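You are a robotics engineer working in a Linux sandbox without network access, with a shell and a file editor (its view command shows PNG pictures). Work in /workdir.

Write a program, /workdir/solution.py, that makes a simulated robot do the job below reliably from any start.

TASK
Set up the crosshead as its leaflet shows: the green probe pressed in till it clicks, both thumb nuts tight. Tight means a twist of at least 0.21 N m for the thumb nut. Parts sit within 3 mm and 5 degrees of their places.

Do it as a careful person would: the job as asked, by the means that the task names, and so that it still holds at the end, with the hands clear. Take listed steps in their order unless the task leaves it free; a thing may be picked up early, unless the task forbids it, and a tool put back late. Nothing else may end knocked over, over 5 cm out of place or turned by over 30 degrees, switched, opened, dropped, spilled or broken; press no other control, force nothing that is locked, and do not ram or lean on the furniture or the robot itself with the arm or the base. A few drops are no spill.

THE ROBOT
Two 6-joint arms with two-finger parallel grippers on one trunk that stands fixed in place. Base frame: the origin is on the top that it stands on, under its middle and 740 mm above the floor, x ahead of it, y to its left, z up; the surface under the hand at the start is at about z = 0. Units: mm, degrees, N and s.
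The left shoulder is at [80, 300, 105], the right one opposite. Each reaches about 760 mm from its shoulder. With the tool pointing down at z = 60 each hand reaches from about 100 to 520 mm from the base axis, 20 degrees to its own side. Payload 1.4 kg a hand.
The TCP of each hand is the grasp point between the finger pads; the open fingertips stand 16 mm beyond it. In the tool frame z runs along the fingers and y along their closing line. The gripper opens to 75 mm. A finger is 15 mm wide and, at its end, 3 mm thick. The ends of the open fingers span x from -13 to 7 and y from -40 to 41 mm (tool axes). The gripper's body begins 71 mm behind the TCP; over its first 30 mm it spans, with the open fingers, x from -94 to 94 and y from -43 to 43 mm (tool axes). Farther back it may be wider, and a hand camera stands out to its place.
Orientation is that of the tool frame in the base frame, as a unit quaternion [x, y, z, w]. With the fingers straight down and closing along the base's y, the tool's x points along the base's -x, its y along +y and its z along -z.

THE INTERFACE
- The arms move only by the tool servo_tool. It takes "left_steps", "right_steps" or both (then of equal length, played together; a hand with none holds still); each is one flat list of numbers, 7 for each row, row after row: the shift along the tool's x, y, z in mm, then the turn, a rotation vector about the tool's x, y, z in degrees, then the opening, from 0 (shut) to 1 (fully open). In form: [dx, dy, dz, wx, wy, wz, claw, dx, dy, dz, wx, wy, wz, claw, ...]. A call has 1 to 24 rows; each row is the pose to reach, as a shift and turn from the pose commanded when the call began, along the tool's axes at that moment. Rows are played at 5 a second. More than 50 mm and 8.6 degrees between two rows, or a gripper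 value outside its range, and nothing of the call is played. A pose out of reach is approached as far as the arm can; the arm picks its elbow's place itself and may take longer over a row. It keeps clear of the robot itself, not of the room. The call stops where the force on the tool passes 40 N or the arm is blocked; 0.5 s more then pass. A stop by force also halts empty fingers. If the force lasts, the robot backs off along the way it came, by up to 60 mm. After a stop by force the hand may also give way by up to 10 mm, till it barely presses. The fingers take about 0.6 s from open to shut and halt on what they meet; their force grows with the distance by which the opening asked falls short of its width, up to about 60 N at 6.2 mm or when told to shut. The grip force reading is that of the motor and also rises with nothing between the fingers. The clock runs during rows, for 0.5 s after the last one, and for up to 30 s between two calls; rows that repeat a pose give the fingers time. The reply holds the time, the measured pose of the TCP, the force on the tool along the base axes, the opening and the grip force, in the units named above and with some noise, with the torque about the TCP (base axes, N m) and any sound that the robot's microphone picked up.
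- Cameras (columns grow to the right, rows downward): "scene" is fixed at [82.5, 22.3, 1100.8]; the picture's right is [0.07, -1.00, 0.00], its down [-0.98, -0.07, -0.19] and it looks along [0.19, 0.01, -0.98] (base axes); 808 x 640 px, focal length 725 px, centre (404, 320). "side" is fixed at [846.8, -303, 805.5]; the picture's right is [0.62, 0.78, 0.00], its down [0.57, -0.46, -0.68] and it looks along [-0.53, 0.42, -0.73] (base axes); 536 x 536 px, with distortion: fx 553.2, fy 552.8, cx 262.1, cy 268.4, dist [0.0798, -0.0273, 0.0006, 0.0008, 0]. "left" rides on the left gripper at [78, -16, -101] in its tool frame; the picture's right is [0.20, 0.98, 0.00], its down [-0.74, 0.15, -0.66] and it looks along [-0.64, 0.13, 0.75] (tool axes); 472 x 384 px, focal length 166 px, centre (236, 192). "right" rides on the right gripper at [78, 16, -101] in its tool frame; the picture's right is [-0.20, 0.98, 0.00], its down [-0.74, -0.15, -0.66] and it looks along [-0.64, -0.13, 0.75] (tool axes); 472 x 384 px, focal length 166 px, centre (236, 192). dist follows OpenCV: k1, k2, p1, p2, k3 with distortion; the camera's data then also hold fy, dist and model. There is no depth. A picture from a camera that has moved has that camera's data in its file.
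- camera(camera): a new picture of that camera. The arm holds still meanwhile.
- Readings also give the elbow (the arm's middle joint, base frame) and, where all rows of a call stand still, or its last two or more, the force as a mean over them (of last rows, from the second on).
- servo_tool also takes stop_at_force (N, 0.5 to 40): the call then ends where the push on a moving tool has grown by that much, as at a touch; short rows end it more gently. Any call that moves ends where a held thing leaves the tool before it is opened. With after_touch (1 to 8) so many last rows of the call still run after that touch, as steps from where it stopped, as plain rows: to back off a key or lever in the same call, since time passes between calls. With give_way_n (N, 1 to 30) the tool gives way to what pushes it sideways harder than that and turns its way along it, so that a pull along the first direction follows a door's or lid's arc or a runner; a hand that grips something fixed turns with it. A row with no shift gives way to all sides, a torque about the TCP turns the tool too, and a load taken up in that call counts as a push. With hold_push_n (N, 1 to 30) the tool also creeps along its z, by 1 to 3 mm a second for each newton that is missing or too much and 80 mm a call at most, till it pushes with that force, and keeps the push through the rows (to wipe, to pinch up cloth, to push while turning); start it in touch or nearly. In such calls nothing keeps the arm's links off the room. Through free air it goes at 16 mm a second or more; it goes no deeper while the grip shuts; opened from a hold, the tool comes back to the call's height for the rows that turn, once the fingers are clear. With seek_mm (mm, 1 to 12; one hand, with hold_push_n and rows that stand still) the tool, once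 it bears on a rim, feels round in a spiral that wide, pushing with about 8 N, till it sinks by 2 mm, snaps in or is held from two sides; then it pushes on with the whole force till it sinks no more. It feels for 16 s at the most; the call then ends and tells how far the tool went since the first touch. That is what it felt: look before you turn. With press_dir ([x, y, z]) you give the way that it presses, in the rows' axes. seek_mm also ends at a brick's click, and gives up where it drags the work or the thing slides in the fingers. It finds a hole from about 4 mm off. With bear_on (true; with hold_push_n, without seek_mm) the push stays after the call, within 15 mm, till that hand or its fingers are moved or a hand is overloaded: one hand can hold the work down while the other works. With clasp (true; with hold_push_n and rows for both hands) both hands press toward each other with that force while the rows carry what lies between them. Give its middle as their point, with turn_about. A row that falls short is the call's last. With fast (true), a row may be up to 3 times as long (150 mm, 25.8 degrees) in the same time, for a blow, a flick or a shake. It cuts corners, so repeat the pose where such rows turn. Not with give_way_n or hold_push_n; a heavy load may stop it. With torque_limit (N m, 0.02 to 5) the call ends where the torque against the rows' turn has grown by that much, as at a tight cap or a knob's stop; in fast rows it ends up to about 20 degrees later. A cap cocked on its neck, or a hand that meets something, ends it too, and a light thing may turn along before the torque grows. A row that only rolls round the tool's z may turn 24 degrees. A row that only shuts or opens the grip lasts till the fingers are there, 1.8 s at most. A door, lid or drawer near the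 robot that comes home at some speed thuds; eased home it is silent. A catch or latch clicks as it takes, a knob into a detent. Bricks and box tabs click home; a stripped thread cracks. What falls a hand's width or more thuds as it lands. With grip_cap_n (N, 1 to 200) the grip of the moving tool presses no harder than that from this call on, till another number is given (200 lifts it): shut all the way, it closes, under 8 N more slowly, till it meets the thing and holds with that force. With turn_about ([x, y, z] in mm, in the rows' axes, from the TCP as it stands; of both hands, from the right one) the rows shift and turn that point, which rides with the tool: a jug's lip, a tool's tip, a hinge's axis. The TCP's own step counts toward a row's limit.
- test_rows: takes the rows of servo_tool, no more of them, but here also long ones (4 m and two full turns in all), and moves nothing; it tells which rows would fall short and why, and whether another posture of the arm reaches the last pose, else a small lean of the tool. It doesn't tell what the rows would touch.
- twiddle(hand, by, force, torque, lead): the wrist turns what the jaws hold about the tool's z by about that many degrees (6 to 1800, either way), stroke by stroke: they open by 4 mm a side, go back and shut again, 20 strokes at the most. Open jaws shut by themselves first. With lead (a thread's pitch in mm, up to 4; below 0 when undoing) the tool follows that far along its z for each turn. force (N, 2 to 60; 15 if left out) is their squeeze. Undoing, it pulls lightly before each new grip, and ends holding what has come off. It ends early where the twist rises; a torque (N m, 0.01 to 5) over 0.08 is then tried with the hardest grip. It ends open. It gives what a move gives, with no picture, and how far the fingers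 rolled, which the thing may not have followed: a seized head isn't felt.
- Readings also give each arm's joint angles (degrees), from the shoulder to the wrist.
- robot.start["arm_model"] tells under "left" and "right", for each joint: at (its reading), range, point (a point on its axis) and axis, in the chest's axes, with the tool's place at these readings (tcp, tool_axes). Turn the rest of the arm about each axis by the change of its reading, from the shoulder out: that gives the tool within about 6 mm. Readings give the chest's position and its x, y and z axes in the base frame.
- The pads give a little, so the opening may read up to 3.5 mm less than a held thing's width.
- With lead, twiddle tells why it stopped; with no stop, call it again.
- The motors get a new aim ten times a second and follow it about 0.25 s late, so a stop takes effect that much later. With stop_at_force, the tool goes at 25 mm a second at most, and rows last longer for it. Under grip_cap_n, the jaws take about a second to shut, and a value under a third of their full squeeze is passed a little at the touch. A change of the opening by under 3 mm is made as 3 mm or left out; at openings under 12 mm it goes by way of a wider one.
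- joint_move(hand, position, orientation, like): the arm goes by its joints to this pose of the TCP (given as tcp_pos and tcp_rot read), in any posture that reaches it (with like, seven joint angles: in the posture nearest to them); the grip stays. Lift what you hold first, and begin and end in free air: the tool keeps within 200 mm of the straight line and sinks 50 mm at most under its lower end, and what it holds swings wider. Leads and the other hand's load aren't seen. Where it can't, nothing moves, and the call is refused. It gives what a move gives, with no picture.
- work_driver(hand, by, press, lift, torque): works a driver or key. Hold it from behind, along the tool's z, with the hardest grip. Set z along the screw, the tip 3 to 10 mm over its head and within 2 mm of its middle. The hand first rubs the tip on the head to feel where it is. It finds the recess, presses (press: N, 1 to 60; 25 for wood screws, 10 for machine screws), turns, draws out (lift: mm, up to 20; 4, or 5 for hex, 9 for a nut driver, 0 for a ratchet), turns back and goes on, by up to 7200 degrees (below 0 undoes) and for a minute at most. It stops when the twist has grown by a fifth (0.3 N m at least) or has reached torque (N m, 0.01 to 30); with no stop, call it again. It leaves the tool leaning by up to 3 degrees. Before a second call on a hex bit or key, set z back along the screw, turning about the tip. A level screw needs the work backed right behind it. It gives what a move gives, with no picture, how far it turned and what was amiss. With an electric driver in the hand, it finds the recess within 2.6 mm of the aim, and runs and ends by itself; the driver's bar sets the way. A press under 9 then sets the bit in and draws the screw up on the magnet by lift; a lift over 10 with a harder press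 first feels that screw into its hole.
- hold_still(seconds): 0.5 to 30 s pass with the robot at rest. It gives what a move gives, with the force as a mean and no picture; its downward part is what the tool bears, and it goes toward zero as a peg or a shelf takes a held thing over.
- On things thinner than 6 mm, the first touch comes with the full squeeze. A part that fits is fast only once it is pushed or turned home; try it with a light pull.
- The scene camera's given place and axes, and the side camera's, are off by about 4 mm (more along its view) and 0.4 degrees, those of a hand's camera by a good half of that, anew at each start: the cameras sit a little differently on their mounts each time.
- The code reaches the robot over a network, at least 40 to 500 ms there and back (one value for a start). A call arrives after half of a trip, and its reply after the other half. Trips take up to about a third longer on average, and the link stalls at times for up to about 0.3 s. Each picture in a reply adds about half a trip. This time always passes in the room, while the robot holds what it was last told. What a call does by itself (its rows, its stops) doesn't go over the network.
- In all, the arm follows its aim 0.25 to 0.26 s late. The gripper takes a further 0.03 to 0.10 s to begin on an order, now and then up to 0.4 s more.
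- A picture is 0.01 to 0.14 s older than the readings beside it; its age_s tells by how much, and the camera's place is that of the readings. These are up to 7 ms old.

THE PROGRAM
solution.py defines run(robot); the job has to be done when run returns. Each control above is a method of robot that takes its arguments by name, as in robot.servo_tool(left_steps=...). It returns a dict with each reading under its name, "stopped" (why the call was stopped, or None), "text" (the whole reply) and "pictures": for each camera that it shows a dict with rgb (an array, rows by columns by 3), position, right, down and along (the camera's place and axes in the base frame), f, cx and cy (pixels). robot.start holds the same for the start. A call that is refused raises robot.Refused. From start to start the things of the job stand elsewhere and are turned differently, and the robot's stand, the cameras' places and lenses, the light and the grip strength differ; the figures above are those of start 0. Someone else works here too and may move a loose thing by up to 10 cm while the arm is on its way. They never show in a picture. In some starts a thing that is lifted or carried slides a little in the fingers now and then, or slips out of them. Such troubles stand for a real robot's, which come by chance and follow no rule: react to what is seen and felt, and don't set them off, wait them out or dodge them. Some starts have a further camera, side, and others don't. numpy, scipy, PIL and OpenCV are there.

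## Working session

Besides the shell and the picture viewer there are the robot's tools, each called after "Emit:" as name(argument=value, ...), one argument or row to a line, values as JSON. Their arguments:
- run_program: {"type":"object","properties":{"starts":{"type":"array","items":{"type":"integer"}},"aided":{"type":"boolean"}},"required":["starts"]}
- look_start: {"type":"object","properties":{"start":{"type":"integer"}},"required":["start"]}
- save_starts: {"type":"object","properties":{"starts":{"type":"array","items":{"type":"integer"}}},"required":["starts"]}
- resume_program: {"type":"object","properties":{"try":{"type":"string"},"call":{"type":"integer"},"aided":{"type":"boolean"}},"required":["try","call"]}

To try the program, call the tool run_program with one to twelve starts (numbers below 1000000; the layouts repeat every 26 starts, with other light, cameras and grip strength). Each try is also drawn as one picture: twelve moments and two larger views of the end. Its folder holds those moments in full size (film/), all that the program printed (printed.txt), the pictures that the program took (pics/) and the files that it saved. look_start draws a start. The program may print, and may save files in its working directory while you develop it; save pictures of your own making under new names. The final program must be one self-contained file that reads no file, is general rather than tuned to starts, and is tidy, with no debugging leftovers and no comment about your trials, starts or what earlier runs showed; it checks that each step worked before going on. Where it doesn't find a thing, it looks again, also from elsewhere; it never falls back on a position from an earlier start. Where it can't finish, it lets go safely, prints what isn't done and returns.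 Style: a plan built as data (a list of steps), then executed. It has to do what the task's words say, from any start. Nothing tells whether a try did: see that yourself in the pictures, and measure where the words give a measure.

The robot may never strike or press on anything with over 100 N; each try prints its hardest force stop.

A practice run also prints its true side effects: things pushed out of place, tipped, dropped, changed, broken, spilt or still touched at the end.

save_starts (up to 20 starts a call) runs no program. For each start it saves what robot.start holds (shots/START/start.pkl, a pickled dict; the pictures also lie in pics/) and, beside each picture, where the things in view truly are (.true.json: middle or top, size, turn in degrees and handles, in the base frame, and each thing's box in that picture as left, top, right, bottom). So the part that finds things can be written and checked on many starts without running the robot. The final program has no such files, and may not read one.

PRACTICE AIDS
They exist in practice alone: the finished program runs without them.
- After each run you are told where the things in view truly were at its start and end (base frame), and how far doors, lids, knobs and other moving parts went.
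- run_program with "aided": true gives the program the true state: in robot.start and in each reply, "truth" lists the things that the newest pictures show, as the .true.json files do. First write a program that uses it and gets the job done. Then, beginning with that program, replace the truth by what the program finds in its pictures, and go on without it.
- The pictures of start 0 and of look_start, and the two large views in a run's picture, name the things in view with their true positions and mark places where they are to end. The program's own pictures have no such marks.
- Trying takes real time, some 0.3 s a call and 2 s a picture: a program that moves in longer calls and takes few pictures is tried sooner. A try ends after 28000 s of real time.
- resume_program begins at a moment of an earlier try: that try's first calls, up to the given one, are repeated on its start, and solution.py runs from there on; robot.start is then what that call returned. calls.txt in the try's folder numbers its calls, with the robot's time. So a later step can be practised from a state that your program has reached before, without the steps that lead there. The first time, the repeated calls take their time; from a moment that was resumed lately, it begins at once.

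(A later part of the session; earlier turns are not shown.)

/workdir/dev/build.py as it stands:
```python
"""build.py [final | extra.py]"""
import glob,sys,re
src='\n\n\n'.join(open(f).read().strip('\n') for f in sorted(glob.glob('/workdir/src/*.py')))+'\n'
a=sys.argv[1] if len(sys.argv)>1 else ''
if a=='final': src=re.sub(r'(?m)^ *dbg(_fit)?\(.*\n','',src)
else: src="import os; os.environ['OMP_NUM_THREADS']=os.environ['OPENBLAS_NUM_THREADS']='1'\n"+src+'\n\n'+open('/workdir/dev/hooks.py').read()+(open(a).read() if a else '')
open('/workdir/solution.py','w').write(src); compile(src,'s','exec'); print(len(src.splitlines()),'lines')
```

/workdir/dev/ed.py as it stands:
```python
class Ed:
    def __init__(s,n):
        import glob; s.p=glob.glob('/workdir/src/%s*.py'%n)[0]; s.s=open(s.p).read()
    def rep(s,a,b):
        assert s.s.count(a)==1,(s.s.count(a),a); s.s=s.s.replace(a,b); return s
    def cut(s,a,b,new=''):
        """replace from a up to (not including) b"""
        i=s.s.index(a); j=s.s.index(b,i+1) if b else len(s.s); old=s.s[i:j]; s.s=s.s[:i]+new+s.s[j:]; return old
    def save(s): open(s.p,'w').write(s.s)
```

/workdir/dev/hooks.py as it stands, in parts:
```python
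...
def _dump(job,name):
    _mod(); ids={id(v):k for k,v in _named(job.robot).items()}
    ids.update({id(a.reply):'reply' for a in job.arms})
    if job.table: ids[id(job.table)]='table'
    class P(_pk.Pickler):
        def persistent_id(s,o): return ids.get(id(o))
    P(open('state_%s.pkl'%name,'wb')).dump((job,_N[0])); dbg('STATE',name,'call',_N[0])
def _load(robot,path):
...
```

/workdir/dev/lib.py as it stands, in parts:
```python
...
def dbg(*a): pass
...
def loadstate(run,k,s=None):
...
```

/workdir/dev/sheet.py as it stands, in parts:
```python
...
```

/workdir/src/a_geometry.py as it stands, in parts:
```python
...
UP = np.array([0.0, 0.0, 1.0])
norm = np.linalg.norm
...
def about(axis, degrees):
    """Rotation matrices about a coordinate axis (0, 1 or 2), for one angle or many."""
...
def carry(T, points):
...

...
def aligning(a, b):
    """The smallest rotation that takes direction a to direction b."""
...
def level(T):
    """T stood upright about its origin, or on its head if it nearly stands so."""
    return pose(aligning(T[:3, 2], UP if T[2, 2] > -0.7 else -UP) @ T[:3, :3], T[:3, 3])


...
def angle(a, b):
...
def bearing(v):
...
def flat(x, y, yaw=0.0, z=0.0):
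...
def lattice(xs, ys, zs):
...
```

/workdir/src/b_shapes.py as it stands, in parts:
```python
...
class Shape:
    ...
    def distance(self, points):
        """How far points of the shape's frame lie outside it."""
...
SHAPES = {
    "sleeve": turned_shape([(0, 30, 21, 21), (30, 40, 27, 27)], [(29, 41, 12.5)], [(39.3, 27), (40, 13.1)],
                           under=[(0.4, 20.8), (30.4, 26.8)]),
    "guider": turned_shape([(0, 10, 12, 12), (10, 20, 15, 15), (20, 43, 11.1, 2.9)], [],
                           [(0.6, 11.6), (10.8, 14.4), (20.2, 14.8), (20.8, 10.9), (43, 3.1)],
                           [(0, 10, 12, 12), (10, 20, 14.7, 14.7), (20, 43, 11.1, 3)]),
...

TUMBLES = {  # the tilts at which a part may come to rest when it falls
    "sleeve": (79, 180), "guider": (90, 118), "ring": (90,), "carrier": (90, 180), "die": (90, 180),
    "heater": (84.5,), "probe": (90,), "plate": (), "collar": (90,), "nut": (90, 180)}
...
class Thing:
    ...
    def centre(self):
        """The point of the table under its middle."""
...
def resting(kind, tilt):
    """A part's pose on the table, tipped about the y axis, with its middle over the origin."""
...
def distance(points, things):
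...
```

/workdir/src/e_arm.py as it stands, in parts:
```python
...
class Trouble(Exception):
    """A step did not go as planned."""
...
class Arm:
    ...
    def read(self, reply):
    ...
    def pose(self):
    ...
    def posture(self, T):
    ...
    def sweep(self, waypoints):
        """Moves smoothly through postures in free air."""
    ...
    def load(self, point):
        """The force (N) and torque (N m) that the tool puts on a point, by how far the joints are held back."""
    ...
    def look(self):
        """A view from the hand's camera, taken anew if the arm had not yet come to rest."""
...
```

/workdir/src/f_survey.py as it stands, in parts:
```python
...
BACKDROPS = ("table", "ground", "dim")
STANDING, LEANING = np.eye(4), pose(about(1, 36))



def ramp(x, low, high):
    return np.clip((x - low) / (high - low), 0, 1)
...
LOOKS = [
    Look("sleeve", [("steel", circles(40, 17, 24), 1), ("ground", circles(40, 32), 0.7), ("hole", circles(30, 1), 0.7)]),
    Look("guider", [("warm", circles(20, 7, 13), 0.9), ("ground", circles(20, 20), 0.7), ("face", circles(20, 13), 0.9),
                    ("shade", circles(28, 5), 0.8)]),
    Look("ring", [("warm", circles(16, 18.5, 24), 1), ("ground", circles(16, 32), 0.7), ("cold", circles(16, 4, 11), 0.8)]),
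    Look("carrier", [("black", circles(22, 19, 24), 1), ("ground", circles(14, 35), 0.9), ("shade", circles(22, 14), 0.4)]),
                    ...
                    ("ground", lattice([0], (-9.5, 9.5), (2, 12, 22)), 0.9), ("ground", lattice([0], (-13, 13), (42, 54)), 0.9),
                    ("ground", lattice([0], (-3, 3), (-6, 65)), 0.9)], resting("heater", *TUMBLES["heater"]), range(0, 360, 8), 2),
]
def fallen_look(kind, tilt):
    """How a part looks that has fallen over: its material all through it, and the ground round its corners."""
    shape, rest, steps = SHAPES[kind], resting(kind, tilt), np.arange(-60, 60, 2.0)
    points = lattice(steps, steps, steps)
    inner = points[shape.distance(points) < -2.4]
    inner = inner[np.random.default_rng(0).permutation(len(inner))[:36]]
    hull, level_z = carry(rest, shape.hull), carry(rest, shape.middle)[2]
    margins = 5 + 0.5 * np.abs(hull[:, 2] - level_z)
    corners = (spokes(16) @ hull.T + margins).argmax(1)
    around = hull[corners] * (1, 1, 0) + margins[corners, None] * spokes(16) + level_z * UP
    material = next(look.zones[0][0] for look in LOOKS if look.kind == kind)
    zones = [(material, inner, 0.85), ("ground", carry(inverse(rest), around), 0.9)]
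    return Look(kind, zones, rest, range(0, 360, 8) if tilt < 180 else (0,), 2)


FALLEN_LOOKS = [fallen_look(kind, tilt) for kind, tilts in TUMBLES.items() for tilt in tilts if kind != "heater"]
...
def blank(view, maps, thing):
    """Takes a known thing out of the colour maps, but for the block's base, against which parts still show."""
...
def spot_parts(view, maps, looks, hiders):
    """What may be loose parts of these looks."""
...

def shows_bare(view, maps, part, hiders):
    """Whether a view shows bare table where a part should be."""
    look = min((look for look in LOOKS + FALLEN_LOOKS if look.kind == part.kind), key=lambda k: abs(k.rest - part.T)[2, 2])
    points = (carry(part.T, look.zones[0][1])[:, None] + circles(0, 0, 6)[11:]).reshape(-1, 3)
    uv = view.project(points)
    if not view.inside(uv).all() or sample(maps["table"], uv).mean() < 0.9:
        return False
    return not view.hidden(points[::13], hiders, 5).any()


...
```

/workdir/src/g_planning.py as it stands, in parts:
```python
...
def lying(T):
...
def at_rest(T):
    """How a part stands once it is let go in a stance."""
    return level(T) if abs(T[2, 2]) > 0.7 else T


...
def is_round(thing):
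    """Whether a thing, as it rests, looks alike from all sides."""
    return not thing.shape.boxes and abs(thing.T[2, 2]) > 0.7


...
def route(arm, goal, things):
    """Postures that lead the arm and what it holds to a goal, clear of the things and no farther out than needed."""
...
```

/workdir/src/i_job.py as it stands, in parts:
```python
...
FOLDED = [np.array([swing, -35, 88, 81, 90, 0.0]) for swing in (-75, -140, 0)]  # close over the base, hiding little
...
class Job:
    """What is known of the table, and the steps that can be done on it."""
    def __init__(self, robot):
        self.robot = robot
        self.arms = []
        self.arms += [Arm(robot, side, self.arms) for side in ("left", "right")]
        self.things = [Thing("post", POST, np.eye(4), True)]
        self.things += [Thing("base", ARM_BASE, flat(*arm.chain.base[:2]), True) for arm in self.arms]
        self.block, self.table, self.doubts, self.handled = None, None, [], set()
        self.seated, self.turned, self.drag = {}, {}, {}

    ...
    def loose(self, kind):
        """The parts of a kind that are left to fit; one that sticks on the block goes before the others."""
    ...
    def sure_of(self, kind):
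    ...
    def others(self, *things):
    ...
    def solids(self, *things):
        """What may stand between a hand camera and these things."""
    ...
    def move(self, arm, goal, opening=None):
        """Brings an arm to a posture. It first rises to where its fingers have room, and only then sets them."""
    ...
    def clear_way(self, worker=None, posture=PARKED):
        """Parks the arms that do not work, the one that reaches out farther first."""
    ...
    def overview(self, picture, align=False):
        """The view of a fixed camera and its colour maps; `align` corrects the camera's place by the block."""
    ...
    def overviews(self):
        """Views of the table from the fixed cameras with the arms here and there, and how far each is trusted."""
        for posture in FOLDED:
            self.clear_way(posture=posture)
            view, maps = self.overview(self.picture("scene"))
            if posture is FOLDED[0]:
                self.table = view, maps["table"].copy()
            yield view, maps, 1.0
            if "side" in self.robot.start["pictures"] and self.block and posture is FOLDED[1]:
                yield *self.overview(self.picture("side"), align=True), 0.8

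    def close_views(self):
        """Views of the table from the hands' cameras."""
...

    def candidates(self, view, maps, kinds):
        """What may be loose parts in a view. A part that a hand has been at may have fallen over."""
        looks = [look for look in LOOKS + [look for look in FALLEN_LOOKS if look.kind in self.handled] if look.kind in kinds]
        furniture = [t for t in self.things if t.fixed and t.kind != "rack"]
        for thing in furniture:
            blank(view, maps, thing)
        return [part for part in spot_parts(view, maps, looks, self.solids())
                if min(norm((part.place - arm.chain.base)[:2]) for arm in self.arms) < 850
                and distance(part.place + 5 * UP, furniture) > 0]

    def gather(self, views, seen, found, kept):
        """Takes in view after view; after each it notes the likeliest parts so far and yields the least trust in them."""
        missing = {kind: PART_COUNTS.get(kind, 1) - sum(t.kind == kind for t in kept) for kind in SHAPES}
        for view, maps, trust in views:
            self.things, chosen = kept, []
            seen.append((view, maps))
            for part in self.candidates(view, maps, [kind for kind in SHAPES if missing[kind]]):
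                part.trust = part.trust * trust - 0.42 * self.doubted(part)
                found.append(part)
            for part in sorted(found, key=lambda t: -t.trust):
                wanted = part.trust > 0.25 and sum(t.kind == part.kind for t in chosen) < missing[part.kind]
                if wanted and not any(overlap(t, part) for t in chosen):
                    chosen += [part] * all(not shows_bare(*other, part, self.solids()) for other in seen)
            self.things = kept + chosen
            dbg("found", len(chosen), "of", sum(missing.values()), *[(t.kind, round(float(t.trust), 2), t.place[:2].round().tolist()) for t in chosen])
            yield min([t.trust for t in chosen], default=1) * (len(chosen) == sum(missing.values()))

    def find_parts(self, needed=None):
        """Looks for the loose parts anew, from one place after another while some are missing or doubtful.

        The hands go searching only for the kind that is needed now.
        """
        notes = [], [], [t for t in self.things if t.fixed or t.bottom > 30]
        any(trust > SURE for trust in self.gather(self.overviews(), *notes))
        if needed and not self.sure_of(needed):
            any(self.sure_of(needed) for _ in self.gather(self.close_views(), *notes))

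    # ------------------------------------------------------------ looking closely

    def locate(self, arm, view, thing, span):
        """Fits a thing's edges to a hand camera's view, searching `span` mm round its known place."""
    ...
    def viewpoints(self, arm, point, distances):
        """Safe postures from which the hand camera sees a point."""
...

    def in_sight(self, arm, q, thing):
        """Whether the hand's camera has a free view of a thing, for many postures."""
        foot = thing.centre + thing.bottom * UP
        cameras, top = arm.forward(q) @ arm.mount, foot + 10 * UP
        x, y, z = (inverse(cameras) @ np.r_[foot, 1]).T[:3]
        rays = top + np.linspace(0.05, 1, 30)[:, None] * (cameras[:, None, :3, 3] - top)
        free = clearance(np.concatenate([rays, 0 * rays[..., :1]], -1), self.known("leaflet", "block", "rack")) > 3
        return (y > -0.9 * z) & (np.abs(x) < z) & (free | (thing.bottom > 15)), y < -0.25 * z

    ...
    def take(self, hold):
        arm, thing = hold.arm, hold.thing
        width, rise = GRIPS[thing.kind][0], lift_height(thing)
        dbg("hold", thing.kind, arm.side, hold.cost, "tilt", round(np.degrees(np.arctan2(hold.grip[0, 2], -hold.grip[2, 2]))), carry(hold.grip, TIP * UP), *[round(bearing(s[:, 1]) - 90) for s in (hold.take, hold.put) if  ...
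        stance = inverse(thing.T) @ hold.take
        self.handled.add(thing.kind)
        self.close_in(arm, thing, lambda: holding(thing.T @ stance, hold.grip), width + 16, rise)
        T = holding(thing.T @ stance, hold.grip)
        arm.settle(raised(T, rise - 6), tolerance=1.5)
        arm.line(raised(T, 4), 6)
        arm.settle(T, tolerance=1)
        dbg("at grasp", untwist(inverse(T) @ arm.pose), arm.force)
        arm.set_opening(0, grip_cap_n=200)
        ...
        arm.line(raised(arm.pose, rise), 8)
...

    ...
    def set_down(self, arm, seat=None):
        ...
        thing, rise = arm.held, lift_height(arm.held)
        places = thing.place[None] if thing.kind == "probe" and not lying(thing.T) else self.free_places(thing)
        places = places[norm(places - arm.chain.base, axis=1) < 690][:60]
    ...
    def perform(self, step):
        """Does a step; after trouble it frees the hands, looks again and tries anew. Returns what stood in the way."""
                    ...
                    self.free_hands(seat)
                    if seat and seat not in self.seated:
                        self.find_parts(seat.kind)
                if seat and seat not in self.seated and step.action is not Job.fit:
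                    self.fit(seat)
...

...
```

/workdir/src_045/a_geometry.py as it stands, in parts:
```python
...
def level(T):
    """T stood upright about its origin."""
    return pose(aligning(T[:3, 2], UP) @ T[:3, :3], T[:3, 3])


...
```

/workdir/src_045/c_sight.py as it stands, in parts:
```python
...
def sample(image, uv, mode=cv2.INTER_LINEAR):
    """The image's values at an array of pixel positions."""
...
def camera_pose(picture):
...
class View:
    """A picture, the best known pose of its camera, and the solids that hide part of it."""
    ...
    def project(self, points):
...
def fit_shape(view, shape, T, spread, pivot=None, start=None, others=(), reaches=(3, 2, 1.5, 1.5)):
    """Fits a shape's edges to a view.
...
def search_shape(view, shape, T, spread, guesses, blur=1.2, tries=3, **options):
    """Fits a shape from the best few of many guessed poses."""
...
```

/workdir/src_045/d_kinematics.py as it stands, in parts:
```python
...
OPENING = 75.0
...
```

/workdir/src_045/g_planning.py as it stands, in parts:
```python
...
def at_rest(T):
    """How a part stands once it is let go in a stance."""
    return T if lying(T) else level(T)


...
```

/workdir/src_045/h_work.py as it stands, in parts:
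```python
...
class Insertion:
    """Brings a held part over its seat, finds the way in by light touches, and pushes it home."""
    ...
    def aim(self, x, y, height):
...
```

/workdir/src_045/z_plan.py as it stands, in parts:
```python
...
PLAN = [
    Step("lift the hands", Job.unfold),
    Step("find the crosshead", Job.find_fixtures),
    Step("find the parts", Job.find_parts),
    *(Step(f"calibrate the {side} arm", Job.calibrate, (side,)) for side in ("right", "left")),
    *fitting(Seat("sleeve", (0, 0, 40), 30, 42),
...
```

```bash
cd /workdir/dev; cat > /tmp/e.py <<'EOF'
from ed import Ed
e=Ed('a_')
e.rep('''    """T stood upright about its origin, or on its head if it nearly stands so."""
    return pose(aligning(T[:3, 2], UP if T[2, 2] > -0.7 else -UP) @ T[:3, :3], T[:3, 3])''','''    """T stood upright about its origin."""
    return pose(aligning(T[:3, 2], UP) @ T[:3, :3], T[:3, 3])''')
e.save()
e=Ed('b_')
e.cut('TUMBLES = {','\nRACK = ','''TUMBLES = {  # the tilts at which a part may come to rest when it falls over
    "sleeve": (79,), "guider": (90, 118), "ring": (90,), "carrier": (90,), "die": (90,),
    "heater": (84.5,), "probe": (90,), "plate": (), "collar": (90,), "nut": (90,)}
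''')
e.save()
e=Ed('f_')
e.rep("range(0, 360, 8) if tilt < 180 else (0,), 2)","range(0, 360, 8), 2)")
e.rep("STANDING, LEANING = np.eye(4), pose(about(1, 36))\n\n\n\n","STANDING, LEANING = np.eye(4), pose(about(1, 36))\n\n\n")
e.rep('''def shows_bare(''','''def rests_seen(view, part, hiders):
    """Fits a part to a close view, near its known place, in every way in which it may rest."""
    offsets, spread = pose(p=lattice(range(-24, 25, 2), range(-24, 25, 2), [0])), np.array([20, 20, 5, 1, 1, 6])
    for tilt in (0, *TUMBLES[part.kind]):
        for yaw in range(0, 360, 10) if tilt else (0,):
            rest = resting(part.kind, tilt)
            T = flat(*part.centre[:2], yaw) @ rest
            T = search_shape(view, part.shape, T, spread, offsets @ T, 1.5, 1, pivot=level(T), others=hiders).T
            fit = fit_shape(view, part.shape, T, spread, level(T), others=hiders, reaches=(2, 1.5))
            middle = carry(fit.T, part.shape.middle)
            yield fit.agreement * min(1, fit.count / 40) - 0.08 * (tilt > 0), flat(*middle[:2], bearing(fit.T[:, 2])) @ rest


def shows_bare(''')
e.save()
e=Ed('g_')
e.rep("return level(T) if abs(T[2, 2]) > 0.7 else T","return T if lying(T) else level(T)")
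e.rep("abs(thing.T[2, 2]) > 0.7","not lying(thing.T)")
e.save()
e=Ed('i_')
e.rep("self.block, self.table, self.doubts, self.handled = None, None, [], set()","self.block, self.table, self.first_view = None, None, None\n        self.doubts, self.upset = [], set()  # parts that a close look did not find; kinds that may have fallen over")
e.rep('''                self.table = view, maps["table"].copy()
''','''                self.table, self.first_view = (view, maps["table"].copy()), self.first_view or view
''')
e.cut('    def candidates(','    def gather(','''    def is_new(self, part):
        """Whether the scene camera's picture has changed where a part is."""
        uv = self.first_view.project(carry(part.T, 0.6 * part.shape.hull + 0.4 * part.shape.middle))
        return np.mean(norm(sample(self.table[0].rgb - self.first_view.rgb, uv), axis=1) > 25) > 0.3

    def candidates(self, view, maps, kinds):
        """What may be loose parts in a view."""
        furniture = [t for t in self.things if t.fixed and t.kind != "rack"]
        for thing in furniture:
            blank(view, maps, thing)
        parts = list(spot_parts(view, maps, [look for look in LOOKS if look.kind in kinds], self.solids()))
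        fallen = [look for look in FALLEN_LOOKS if look.kind in kinds and look.kind in self.upset]
        for part in spot_parts(view, maps, fallen, self.solids()):
            part.trust *= 0.9 if self.is_new(part) else 0.4
            parts.append(part)
        return [part for part in parts if distance(part.place + 5 * UP, furniture) > 0
                and min(norm((part.place - arm.chain.base)[:2]) for arm in self.arms) < 850]

''')
e.rep('''            any(self.sure_of(needed) for _ in self.gather(self.close_views(), *notes))
''','''            any(self.sure_of(needed) for _ in self.gather(self.close_views(), *notes))
        for part in self.loose(needed) if needed in self.upset and TUMBLES[needed] else ():
            if part.bottom < 15 and (lying(part.T) or self.is_new(part)):
                self.examine(part)
''')
e.rep('''    def in_sight(self''','''    def examine(self, part):
        """Sees from close by, and from two sides, in which way a part rests that may have fallen over."""
        options = [(arm, self.viewpoints(arm, part.centre, (130, 170))) for arm in self.arms]
        arm, postures = max(options, key=lambda option: len(option[1]))
        postures, seen = postures[np.all(self.in_sight(arm, postures, part), 0)], []
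        for _ in range(2):
            if len(postures):
                q = postures[norm(postures - np.median(postures, 0), axis=1).argmin()]
                postures = postures[norm(postures - q, axis=1) > 50]
                self.clear_way(arm)
                self.move(arm, q, OPENING)
                seen.append(max(rests_seen(arm.look(), part, self.solids(part)), key=lambda rest: rest[0]))
                dbg("examined", part.kind, seen[-1][0], seen[-1][1][:3, 3], np.degrees(np.arccos(seen[-1][1][2, 2])), bearing(seen[-1][1][:, 2]))
        agreement, T = max(seen, key=lambda rest: rest[0], default=(0, None))
        if agreement > 0.5:
            part.T, part.trust = T, 1.0

    def in_sight(self''')
e.rep("        self.handled.add(thing.kind)\n","")
e.rep('''                    if seat and seat not in self.seated:
                        self.find_parts''','''                    if seat and seat not in self.seated:
                        self.upset.add(seat.kind)
                        self.find_parts''')
e.save()
EOF
PYTHONPATH=. python /tmp/e.py; cat > t60.py <<'EOF'
from lib import *
def pic(f):
    P=json.load(open(f[:-3]+'json')); P['rgb']=cv2.imread(f)[:,:,::-1].copy(); return P
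for run,k0 in (('047_start1',196),('047_start4',195)):
    job=loadstate(run,'laid'); job.upset=set(SHAPES); job.things=[t for t in job.things if t.fixed]
    al=sorted(glob.glob(f'/workdir/runs/{run}/pics/*_scene.png'))
    fs=[f for f in al if int(os.path.basename(f)[:3])>k0]
    job.first_view=job.overview(pic(al[1]))[0]; job.table=job.overview(pic(fs[0]))
    d=norm(job.first_view.rgb-job.table[0].rgb,axis=-1); print(np.percentile(d,[50,90,97]))
    for f,post in list(zip(fs,FOLDED))[:1]:
        for a in job.arms: a.q=post
        view,maps=job.overview(pic(f)); t0=time.time()
        c=job.candidates(view,maps,list(SHAPES)); print(f,time.time()-t0)
        for kind in SHAPES:
            L=sorted([t for t in c if t.kind==kind],key=lambda t:-t.trust)[:5]
            print('  ',kind,'; '.join('%.2f (%d,%d) t%d y%d'%(t.trust,*t.centre[:2],angle(t.T[:3,2],UP),bearing(t.T[:,2])) for t in L))
EOF
python t60.py
```

```text
[ 2.3   6.23 29.23]
/workdir/runs/047_start1/pics/237_scene.png 16.947351217269897
   sleeve 0.52 (646,-393) t0 y-72; 0.46 (380,422) t78 y-118; 0.38 (377,425) t79 y166; 0.34 (727,-306) t0 y28; 0.34 (724,-291) t0 y85
   guider 1.06 (160,59) t0 y114; 0.57 (166,67) t90 y56; 0.55 (254,-31) t118 y-1; 0.54 (168,60) t118 y1; 0.53 (164,56) t117 y-56
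   ring 0.99 (480,192) t0 y37; 0.29 (464,-195) t90 y89; 0.28 (171,64) t89 y126; 0.21 (477,191) t90 y47; 0.20 (477,190) t89 y-151
   carrier 0.90 (249,331) t90 y60; 0.88 (251,335) t90 y-120; 0.44 (374,419) t90 y-111; 0.23 (336,-46) t0 y109; 0.20 (386,-9) t0 y-84
   die 0.57 (386,423) t89 y-72; 0.57 (388,423) t90 y25; 0.55 (382,422) t90 y129; 0.50 (134,-1) t90 y158; 0.46 (134,1) t89 y-135
   heater 1.15 (313,-163) t0 y58; 1.15 (367,-154) t0 y66; 1.12 (496,-9) t0 y-101; 1.09 (535,-46) t0 y58; 0.67 (642,-41) t0 y62
   probe 0.91 (462,-5) t0 y4; 0.13 (495,8) t90 y-116; 0.13 (481,9) t89 y-31; 0.12 (506,0) t90 y166; 0.10 (497,4) t90 y-150
   plate 1.03 (366,-26) t0 y17; 0.14 (383,22) t0 y50; 0.14 (414,-46) t0 y109; 0.11 (415,432) t0 y171; 0.11 (349,441) t0 y105
   collar 1.03 (205,-60) t0 y39; 1.03 (323,-260) t0 y-25; 0.57 (133,-2) t89 y98; 0.41 (396,435) t0 y-144; 0.40 (392,418) t0 y173
   nut 1.04 (205,-115) t0 y-16; 0.96 (248,-31) t0 y-132; 0.70 (159,59) t90 y168; 0.68 (163,58) t90 y-54; 0.67 (160,58) t90 y57
[ 1.5   3.85 15.7 ]
/workdir/runs/047_start4/pics/235_scene.png 19.81888198852539
   sleeve 0.59 (316,-474) t79 y89; 0.58 (314,-473) t78 y-24; 0.50 (315,-478) t78 y0; 0.46 (317,-464) t78 y-110; 0.44 (318,-477) t78 y-175
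   guider 0.74 (221,27) t90 y-175; 0.66 (188,-87) t118 y153; 0.66 (218,29) t117 y159; 0.66 (228,28) t117 y0; 0.64 (230,35) t118 y55
   ring 0.92 (297,220) t89 y19; 0.92 (297,220) t90 y-159; 0.17 (471,-290) t90 y96; 0.16 (467,-290) t89 y-82; 0.14 (277,224) t0 y-157
   carrier 0.63 (361,70) t89 y-33; 0.54 (316,-473) t89 y-177; 0.48 (317,-473) t90 y-31; 0.46 (313,-476) t90 y70; 0.45 (307,-472) t90 y-8
   die 0.91 (427,0) t90 y160; 0.65 (427,1) t89 y55; 0.64 (429,-1) t0 y-72; 0.60 (427,2) t89 y-77; 0.51 (283,-35) t89 y120
   heater 1.15 (172,-250) t0 y-173; 1.15 (353,-347) t0 y2; 1.15 (542,-224) t0 y-111; 1.15 (262,-366) t0 y81; 0.91 (431,-7) t0 y19
   probe 0.78 (470,-301) t0 y-141; 0.04 (478,-289) t89 y-136; 0.02 (464,-286) t89 y-63; 0.02 (471,-285) t89 y-96; 0.02 (482,-297) t90 y-167
   plate 1.03 (486,-556) t0 y18; 0.14 (545,-523) t0 y79; 0.12 (472,-534) t0 y16; 0.12 (281,-469) t0 y109; 0.12 (344,-468) t0 y148
   collar 1.03 (280,-30) t0 y-143; 1.03 (314,-315) t0 y140; 0.71 (286,-30) t90 y0; 0.51 (432,2) t89 y127; 0.48 (430,1) t0 y75
   nut 1.02 (524,-359) t0 y48; 0.98 (192,-89) t0 y104; 0.88 (190,-95) t90 y51; 0.81 (234,28) t89 y-175; 0.80 (224,30) t89 y-87
```

```bash
cd /workdir/dev; sed -i "s/    if job.table: ids\[id(job.table)\]='table'/    if job.table: ids[id(job.table)]='table'; ids[id(job.first_view)]='table'/" hooks.py; cat > e9.py <<'EOF'
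def _first(job,run):
    import glob,json
    f=sorted(glob.glob('/workdir/runs/%s/pics/*_scene.png'%run))[1]
    P=json.load(open(f[:-3]+'json')); P['rgb']=cv2.imread(f)[:,:,::-1].copy(); job.first_view=View(P,camera_pose(P))
def devrun(robot):
    run='047_start4'
    job=_load(robot,'/workdir/runs/%s/state_laid.pkl'%run); job.upset=set(); _first(job,run); job.doubts=[]
    for a in job.arms: a.read(robot.start)
    job.find_parts()
    for k in range(5,10): dbg('RESULT',job.perform(PLAN[k]))
    job.clear_way()
EOF
cd ..; python dev/build.py dev/e9.py
```

```text
2273 lines
```

Emit:
resume_program(
  try="047_start4",
  call=195,
  aided=true,
)

```text
start 4: the program ran to its end; ended at 1921 s after 893 calls; force stops 0; side effects: none; picture: runs/048_start4/film.png
truly, at the start (base frame, mm): flow sleeve middle [173.0, -169.0, 20.0], turned 45.0 degrees; brass guider middle [466.0, 116.0, 22.0], turned -100.0 degrees; melt ring middle [464.0, -92.0, 8.0], turned 154.0 degrees; die carrier middle [248.0, 129.0, 11.0], turned -57.0 degrees; nosed die middle [139.0, -50.0, 13.0], turned 78.0 degrees; clamp plate middle [488.0, -562.0, 5.0], turned -147.0 degrees; thrust collar middle [361.0, -53.0, 5.0], turned 89.0 degrees; thrust collar middle [313.0, -321.0, 5.0], turned -44.0 degrees; cartridge heater middle [170.0, -255.0, 29.0], turned -1.0 degrees; cartridge heater middle [353.0, -353.0, 29.0], turned 2.0 degrees; cartridge heater middle [542.0, -228.0, 29.0], turned -32.0 degrees; cartridge heater middle [261.0, -372.0, 29.0], turned 33.0 degrees; thumb nut middle [480.0, -208.0, 7.0], turned 173.0 degrees; thumb nut middle [524.0, -364.0, 7.0], turned 151.0 degrees; heat probe middle [470.0, -305.0, 45.0], turned -90.0 degrees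; tooling clipboard middle [650.0, 305.0, 6.0], turned -83.0 degrees
truly, at the end (base frame, mm): flow sleeve middle [325.0, -175.0, 60.0], turned 124.0 degrees; brass guider middle [325.0, -175.0, 90.0], turned 109.0 degrees; melt ring middle [325.0, -176.0, 88.0], turned -5.0 degrees; die carrier middle [325.0, -176.0, 101.0], turned 175.0 degrees; nosed die middle [325.0, -177.0, 117.0], turned -108.0 degrees; clamp plate middle [488.0, -562.0, 5.0], turned -147.0 degrees; thrust collar middle [278.0, -34.0, 5.0], turned -51.0 degrees; thrust collar middle [313.0, -321.0, 5.0], turned -44.0 degrees; cartridge heater middle [170.0, -255.0, 29.0], turned -1.0 degrees; cartridge heater middle [353.0, -353.0, 29.0], turned 2.0 degrees; cartridge heater middle [542.0, -228.0, 29.0], turned -32.0 degrees; cartridge heater middle [261.0, -372.0, 29.0], turned 33.0 degrees; thumb nut middle [190.0, -94.0, 7.0], turned 122.0 degrees; thumb nut middle [524.0, -364.0, 7.0], turned 151.0 degrees; heat probe middle [470.0, -305.0, 45.0], turned -90.0 degrees
```

```bash
cd /workdir; grep -E "TROUBLE|STOPPED|rake|examined|RESULT|hold |set down|TRUTH|END" runs/048_start4/log.txt | cut -c1-150
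```

```text
199 t358 TRUTH flow sleeve [ 315. -479.   25.] 79
199 t358 TRUTH brass guider [214.  25.  13.] 118
199 t358 TRUTH melt ring [293. 218.  27.] 90
199 t358 TRUTH die carrier [364.  63.  26.] 90
199 t358 TRUTH nosed die [425.  -2.  16.] 90
199 t358 TRUTH clamp plate [ 488. -562.    5.] 0
199 t358 TRUTH thrust collar [278. -34.   5.] 0
199 t358 TRUTH thrust collar [ 313. -321.    5.] 0
199 t358 TRUTH cartridge heater [ 170. -255.   29.] 0
199 t358 TRUTH cartridge heater [ 353. -353.   29.] 0
199 t358 TRUTH cartridge heater [ 542. -228.   29.] 0
199 t358 TRUTH cartridge heater [ 261. -372.   29.] 0
199 t358 TRUTH thumb nut [190. -94.   7.] 0
199 t358 TRUTH thumb nut [ 524. -364.    7.] 0
199 t358 TRUTH heat probe [ 470. -305.   45.] 0
205 t381 hold sleeve right 14.18 tilt 60 [ 6.    0.   36.76] -25 bank 0.00
208 t395 TRUTH copper paste tin [ 710. -595.   30.] 0
208 t395 TROUBLE the sleeve is not where it was seen
222 t446 examined sleeve 0.78 [ 318.98 -496.79   20.78] 79.00 101.11
224 t449 examined sleeve 0.64 [ 316.91 -495.72   20.78] 79.00 101.09
224 t449 hold sleeve right 9.15 tilt -30 [-3.25  0.   35.75] -79 bank 0.00
234 t465 TRUTH flow sleeve [ 304. -470.   63.] 77
234 t465 set down [490. -90.   0.] 140.00 [6.13]
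237 t475 TRUTH flow sleeve [482. -88.  66.] 3
237 t475 TRUTH crosshead leaflet [ 675. -166.  133.] 0
246 t487 hold sleeve right 6.11 tilt 10 [-0.69  0.   32.96] 30 90 bank 0.00
248 t492 TRUTH flow sleeve [485. -92.  20.] 0
259 t503 TRUTH flow sleeve [482. -94.  32.] 2
262 t509 TRUTH flow sleeve [ 322. -175.  101.] 1
264 t510 TRUTH flow sleeve [ 323. -174.   93.] 0
270 t517 TRUTH flow sleeve [ 325. -175.   61.] 1
276 t524 RESULT None
276 t524 hold guider left 17.02 tilt -33 [-3.58  0.   16.03] -125 -180 bank 0.00
281 t541 TROUBLE the guider is not where it was seen
296 t608 examined guider 0.69 [237.67  25.64  22.75] 118.00 179.70
298 t614 examined guider 0.73 [235.54  28.63  22.75] 118.00 177.98
298 t614 hold guider left 10.53 tilt -110 [-6.86  0.   13.83] -2 bank 0.00
309 t635 TRUTH brass guider [215.  24.  52.] 117
313 t635 set down [239.25  71.38  15.  ] 176.57 [99 19.87 16.23 99 15.99 16.63 99 99 17.69 99 99 16.28 99 16.48 99 16.63 17.45 99 99 99 99 99 21.73 99
315 t649 TRUTH brass guider [244.  81.  58.] 90
321 t658 hold guider left 15.64 tilt 63 [ 6.27  0.   16.88] 60 0 bank -0.00
324 t666 TRUTH brass guider [245.  84.  15.] 90
324 t666 TRUTH tooling clipboard [650. 305.   6.] 0
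333 t677 TRUTH brass guider [243.  85.  58.] 90
335 t684 TRUTH brass guider [ 322. -174.  107.] 2
337 t686 TRUTH brass guider [ 323. -174.  103.] 2
343 t692 TRUTH brass guider [ 321. -175.  101.] 0
357 t706 TRUTH brass guider [ 320. -179.  102.] 0
367 t716 TRUTH brass guider [ 317. -177.  102.] 1
376 t725 TRUTH brass guider [ 315. -175.  102.] 1
461 t814 TROUBLE the left hand was held back
462 t816 set down [240.2  127.35  15.  ] -160.00 [16.73 16.06 16.01 18.30 16.00 23.30 16.10 16.07 15.99 19.63 16.86 19.21 16.29 16.12 99 99 16.07 17.0
466 t833 TRUTH brass guider [214. 119.  59.] 90
478 t857 TRUTH brass guider [217. 115.  15.] 90
487 t907 examined guider 0.77 [242.02 126.57  15.  ] 90.00 -158.76
489 t914 examined guider 0.64 [240.55 126.03  15.  ] 90.00 -159.69
489 t914 hold guider left 15.89 tilt 63 [ 6.27  0.   16.88] -159 -80 bank 0.00
500 t932 TRUTH brass guider [217. 113.  57.] 89
502 t938 TRUTH brass guider [ 321. -170.  107.] 2
512 t948 TRUTH brass guider [ 325. -174.   91.] 0
516 t952 RESULT None
516 t952 TROUBLE no ring is in sight
531 t1008 examined ring 0.85 [290.99 221.38  27.  ] 90.00 20.46
533 t1013 examined ring 0.84 [292.09 223.76  27.  ] 90.00 21.44
533 t1013 hold ring left 13.81 tilt 68 [6.7  0.   8.08] 20 -110 bank 0.00
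544 t1031 TRUTH melt ring [297. 218.  75.] 91
547 t1040 TRUTH melt ring [ 321. -174.  113.] 178
549 t1042 TRUTH melt ring [ 324. -173.   97.] 179
559 t1052 TRUTH melt ring [ 325. -170.   97.] 179
568 t1062 TRUTH melt ring [ 325. -175.   88.] 180
572 t1067 RESULT None
572 t1067 TROUBLE no carrier is in sight
581 t1098 examined carrier 0.80 [374.62  60.58  27.  ] 90.00 138.53
583 t1102 examined carrier 0.74 [377.22  60.96  27.  ] 90.00 139.87
583 t1102 hold carrier left 9.70 tilt -45 [-5.3  0.  13.3] -41 bank 0.00
593 t1118 TRUTH die carrier [355.  70.  66.] 87
601 t1118 set down [350.34  -3.76  27.  ] -83.43 [99 99 14.94 14.67 11.40 14.69 14.80 16.43 99 99 99 99 99 14.67 10.30 99 15.24 17.66 15.07 9.54 15.99
603 t1130 TRUTH die carrier [334.  -3.  78.] 89
611 t1141 hold carrier right 9.55 tilt 55 [ 5.38  0.   12.51] -200 70 bank -0.00
616 t1156 TRUTH die carrier [337.  -4.  27.] 90
630 t1172 TRUTH die carrier [334.  -3.  73.] 89
632 t1174 TROUBLE no clear way for the right arm
642 t1177 set down [ 290.34 -476.24   27.  ] -160.00 [9.67 9.72 9.79 11.30 10.68 9.53 9.79 9.77 9.37 9.94 9.31 16.34 10.27 11.36 11.26 9.86 9.57 10.63
646 t1199 TRUTH die carrier [ 275. -485.   69.] 82
658 t1220 TRUTH die carrier [ 282. -483.   27.] 90
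661 t1232 examined carrier 0.61 [ 291.66 -474.55   27.  ] 90.00 -159.83
663 t1237 examined carrier 0.91 [ 290.86 -475.83   27.  ] 90.00 -160.30
663 t1237 hold carrier right 9.33 tilt 55 [ 5.38  0.   12.51] -160 70 bank 0.00
673 t1253 TRUTH die carrier [ 282. -483.   74.] 89
678 t1266 TRUTH die carrier [ 320. -177.  127.] 8
680 t1269 TRUTH die carrier [ 325. -174.  107.] 7
688 t1276 TRUTH die carrier [ 326. -174.  103.] 5
713 t1301 TRUTH die carrier [ 324. -176.  103.] 5
778 t1369 TRUTH brass guider [ 324. -177.   91.] 7
778 t1369 TRUTH die carrier [ 324. -179.  108.] 4
814 t1407 TROUBLE the carrier does not go in
823 t1409 set down [ 348.43 -472.93   27.  ] -140.00 [16.37 14.69 15.95 14.50 16.53 14.35 17.37 15.97 15.23 16.44 16.20 18.84 14.32 15.70 14.32 13.90 
827 t1428 TRUTH die carrier [ 338. -482.   81.] 89
838 t1449 TRUTH die carrier [ 345. -483.   27.] 90
841 t1461 examined carrier 0.68 [ 353.1  -474.33   27.  ] 90.00 -139.75
843 t1465 examined carrier 0.74 [ 352.02 -472.9    27.  ] 90.00 -139.54
843 t1465 hold carrier right 13.91 tilt 55 [ 5.38  0.   12.51] -140 -260 bank 0.00
853 t1484 TRUTH die carrier [ 343. -483.   73.] 90
853 t1484 TROUBLE no clear way for the right arm
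861 t1488 set down [181.57  67.07  27.  ] -40.00 [14.23 15.42 14.88 13.97 16.17 17.25 16.44 16.20 14.67 15.32 17.18 14.74 14.25 16.10 22.23 16.99 14.0
864 t1504 TRUTH die carrier [189.  52.  77.] 88
877 t1528 TRUTH die carrier [187.  56.  27.] 90
880 t1543 examined carrier 0.76 [182.11  69.38  27.  ] 90.00 -39.46
882 t1547 examined carrier 0.78 [181.57  66.88  27.  ] 90.00 -39.85
882 t1547 hold carrier right 13.97 tilt 55 [ 5.38  0.   12.51] -40 -260 bank 0.00
895 t1574 TRUTH die carrier [188.  52.  70.] 89
898 t1583 TRUTH die carrier [ 326. -175.  128.] 1
900 t1585 TRUTH die carrier [ 326. -177.  112.] 1
910 t1595 TRUTH die carrier [ 325. -176.  101.] 0
914 t1600 RESULT None
914 t1600 hold die right 3.58 tilt 15 [-0.32  0.   11.92] 40 60 bank 0.00
916 t1606 TROUBLE the die is not where it was seen
925 t1635 examined die 0.64 [423.48   3.83  16.  ] 90.00 -21.48
927 t1639 examined die 0.72 [423.81   4.52  16.  ] 90.00 -18.60
927 t1639 hold die left 10.26 tilt 130 [5.95 0.   9.25] -19 bank 0.00
938 t1654 TRUTH nosed die [421.   2.  44.] 89
941 t1654 set down [180.04  98.36  16.  ] -40.00 [99 99 99 99 99 99 99 17.45 99 99 99 22.03 99 12.48 18.33 10.67 99 19.42 11.37 18.32 99 18.10 99 19.2
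943 t1666 TRUTH nosed die [180.  92.  52.] 89
949 t1674 hold die right 10.38 tilt 60 [ 6.    0.   15.26] -40 0 bank 0.00
954 t1690 TRUTH nosed die [180.  90.  16.] 90
967 t1704 TRUTH nosed die [180.  90.  48.] 90
969 t1710 TRUTH nosed die [ 324. -176.  125.] 179
977 t1718 TROUBLE the right hand was held back
981 t1720 set down [ 319.96 -441.64   16.  ] -140.00 [17.16 17.85 17.23 16.69 17.49 19.27 16.88 16.10 16.59 16.73 16.46 17.37 16.38 16.66 16.60 16.29 
984 t1736 TRUTH nosed die [ 314. -452.   53.] 92
994 t1755 TRUTH nosed die [ 323. -452.   15.] 90
997 t1768 examined die 0.64 [ 312.42 -456.31   16.  ] 90.00 40.80
999 t1771 examined die 0.76 [ 313.73 -456.73   16.  ] 90.00 37.34
999 t1771 hold die right 10.59 tilt 95 [7.05 0.   7.53] 37 bank 0.00
1009 t1786 TRUTH nosed die [ 323. -450.   50.] 90
1015 t1786 set down [ 202.22 -154.45   16.  ] 160.00 [99 99 19.36 16.75 99 18.66 99 19.02 99 99 19.00 21.15 99 17.84 99 19.16 16.51 18.08 99 23.06 19.
1016 t1798 STOPPED stopped in row 4 (right hand): the held thing left the tool; the commanded pose is now the measured one
1016 t1798 TROUBLE the die slipped out of the fingers
1023 t1812 TRUTH nosed die [ 339. -476.   16.] 90
1026 t1824 examined die 0.72 [ 330.65 -483.74   16.  ] 90.00 50.42
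1028 t1828 examined die 0.74 [ 329.85 -482.9    16.  ] 90.00 53.86
1028 t1828 hold die right 10.78 tilt 90 [ 6.5  0.  16. ] 54 bank 0.00
1039 t1844 TRUTH nosed die [ 339. -477.   51.] 90
1044 t1845 set down [352.22  55.55  16.  ] 160.00 [99 99 18.42 99 16.47 19.42 99 17.47 99 22.21 16.74 16.85 99 99 19.70 99 20.30 99 18.00 18.78 99 99 
1047 t1862 TRUTH nosed die [336.  55.  55.] 90
1060 t1876 hold die right 13.72 tilt 63 [ 6.27  0.   15.38] -200 -265 bank 0.00
1062 t1880 TRUTH nosed die [335.  57.  16.] 90
1070 t1890 TRUTH nosed die [335.  58.  46.] 89
1072 t1896 TRUTH nosed die [ 323. -177.  133.] 1
1074 t1898 TRUTH nosed die [ 325. -175.  129.] 1
1082 t1907 TRUTH nosed die [ 325. -177.  117.] 1
1086 t1911 RESULT None
1088 t1921 END real 2164
```

```bash
cd /workdir/dev; cat > e10.py <<'EOF'
_run0=Insertion.run; _dropped=set()
def _run1(self):
    kind=self.seat.kind
    if kind in ('heater','probe','guider') and kind not in _dropped:
        _dropped.add(kind); arm=self.arm
        goal=arm.posture(self.aim(0,0,self.seat.rise))
        way=route(arm,goal,self.job.others(arm.held)); q0=arm.q
        share=0.45 if len(way)<3 else 0.8
        arm.sweep([q0+share*(way[0]-q0)]); dbg('DROP',kind,arm.foot); arm.held=None; arm.opening=50
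        arm.sweep([q0+(share+0.15)*(way[0]-q0)])
        raise Trouble('dropped')
    _run0(self)
Insertion.run=_run1
def devrun(robot):
    job=Job(robot)
    for k in (0,1,2,3,4,5,6,10,14,15): dbg('RESULT',k,job.perform(PLAN[k]))
    job.clear_way()
EOF
cd ..; python dev/build.py dev/e10.py
```

```text
2279 lines
```

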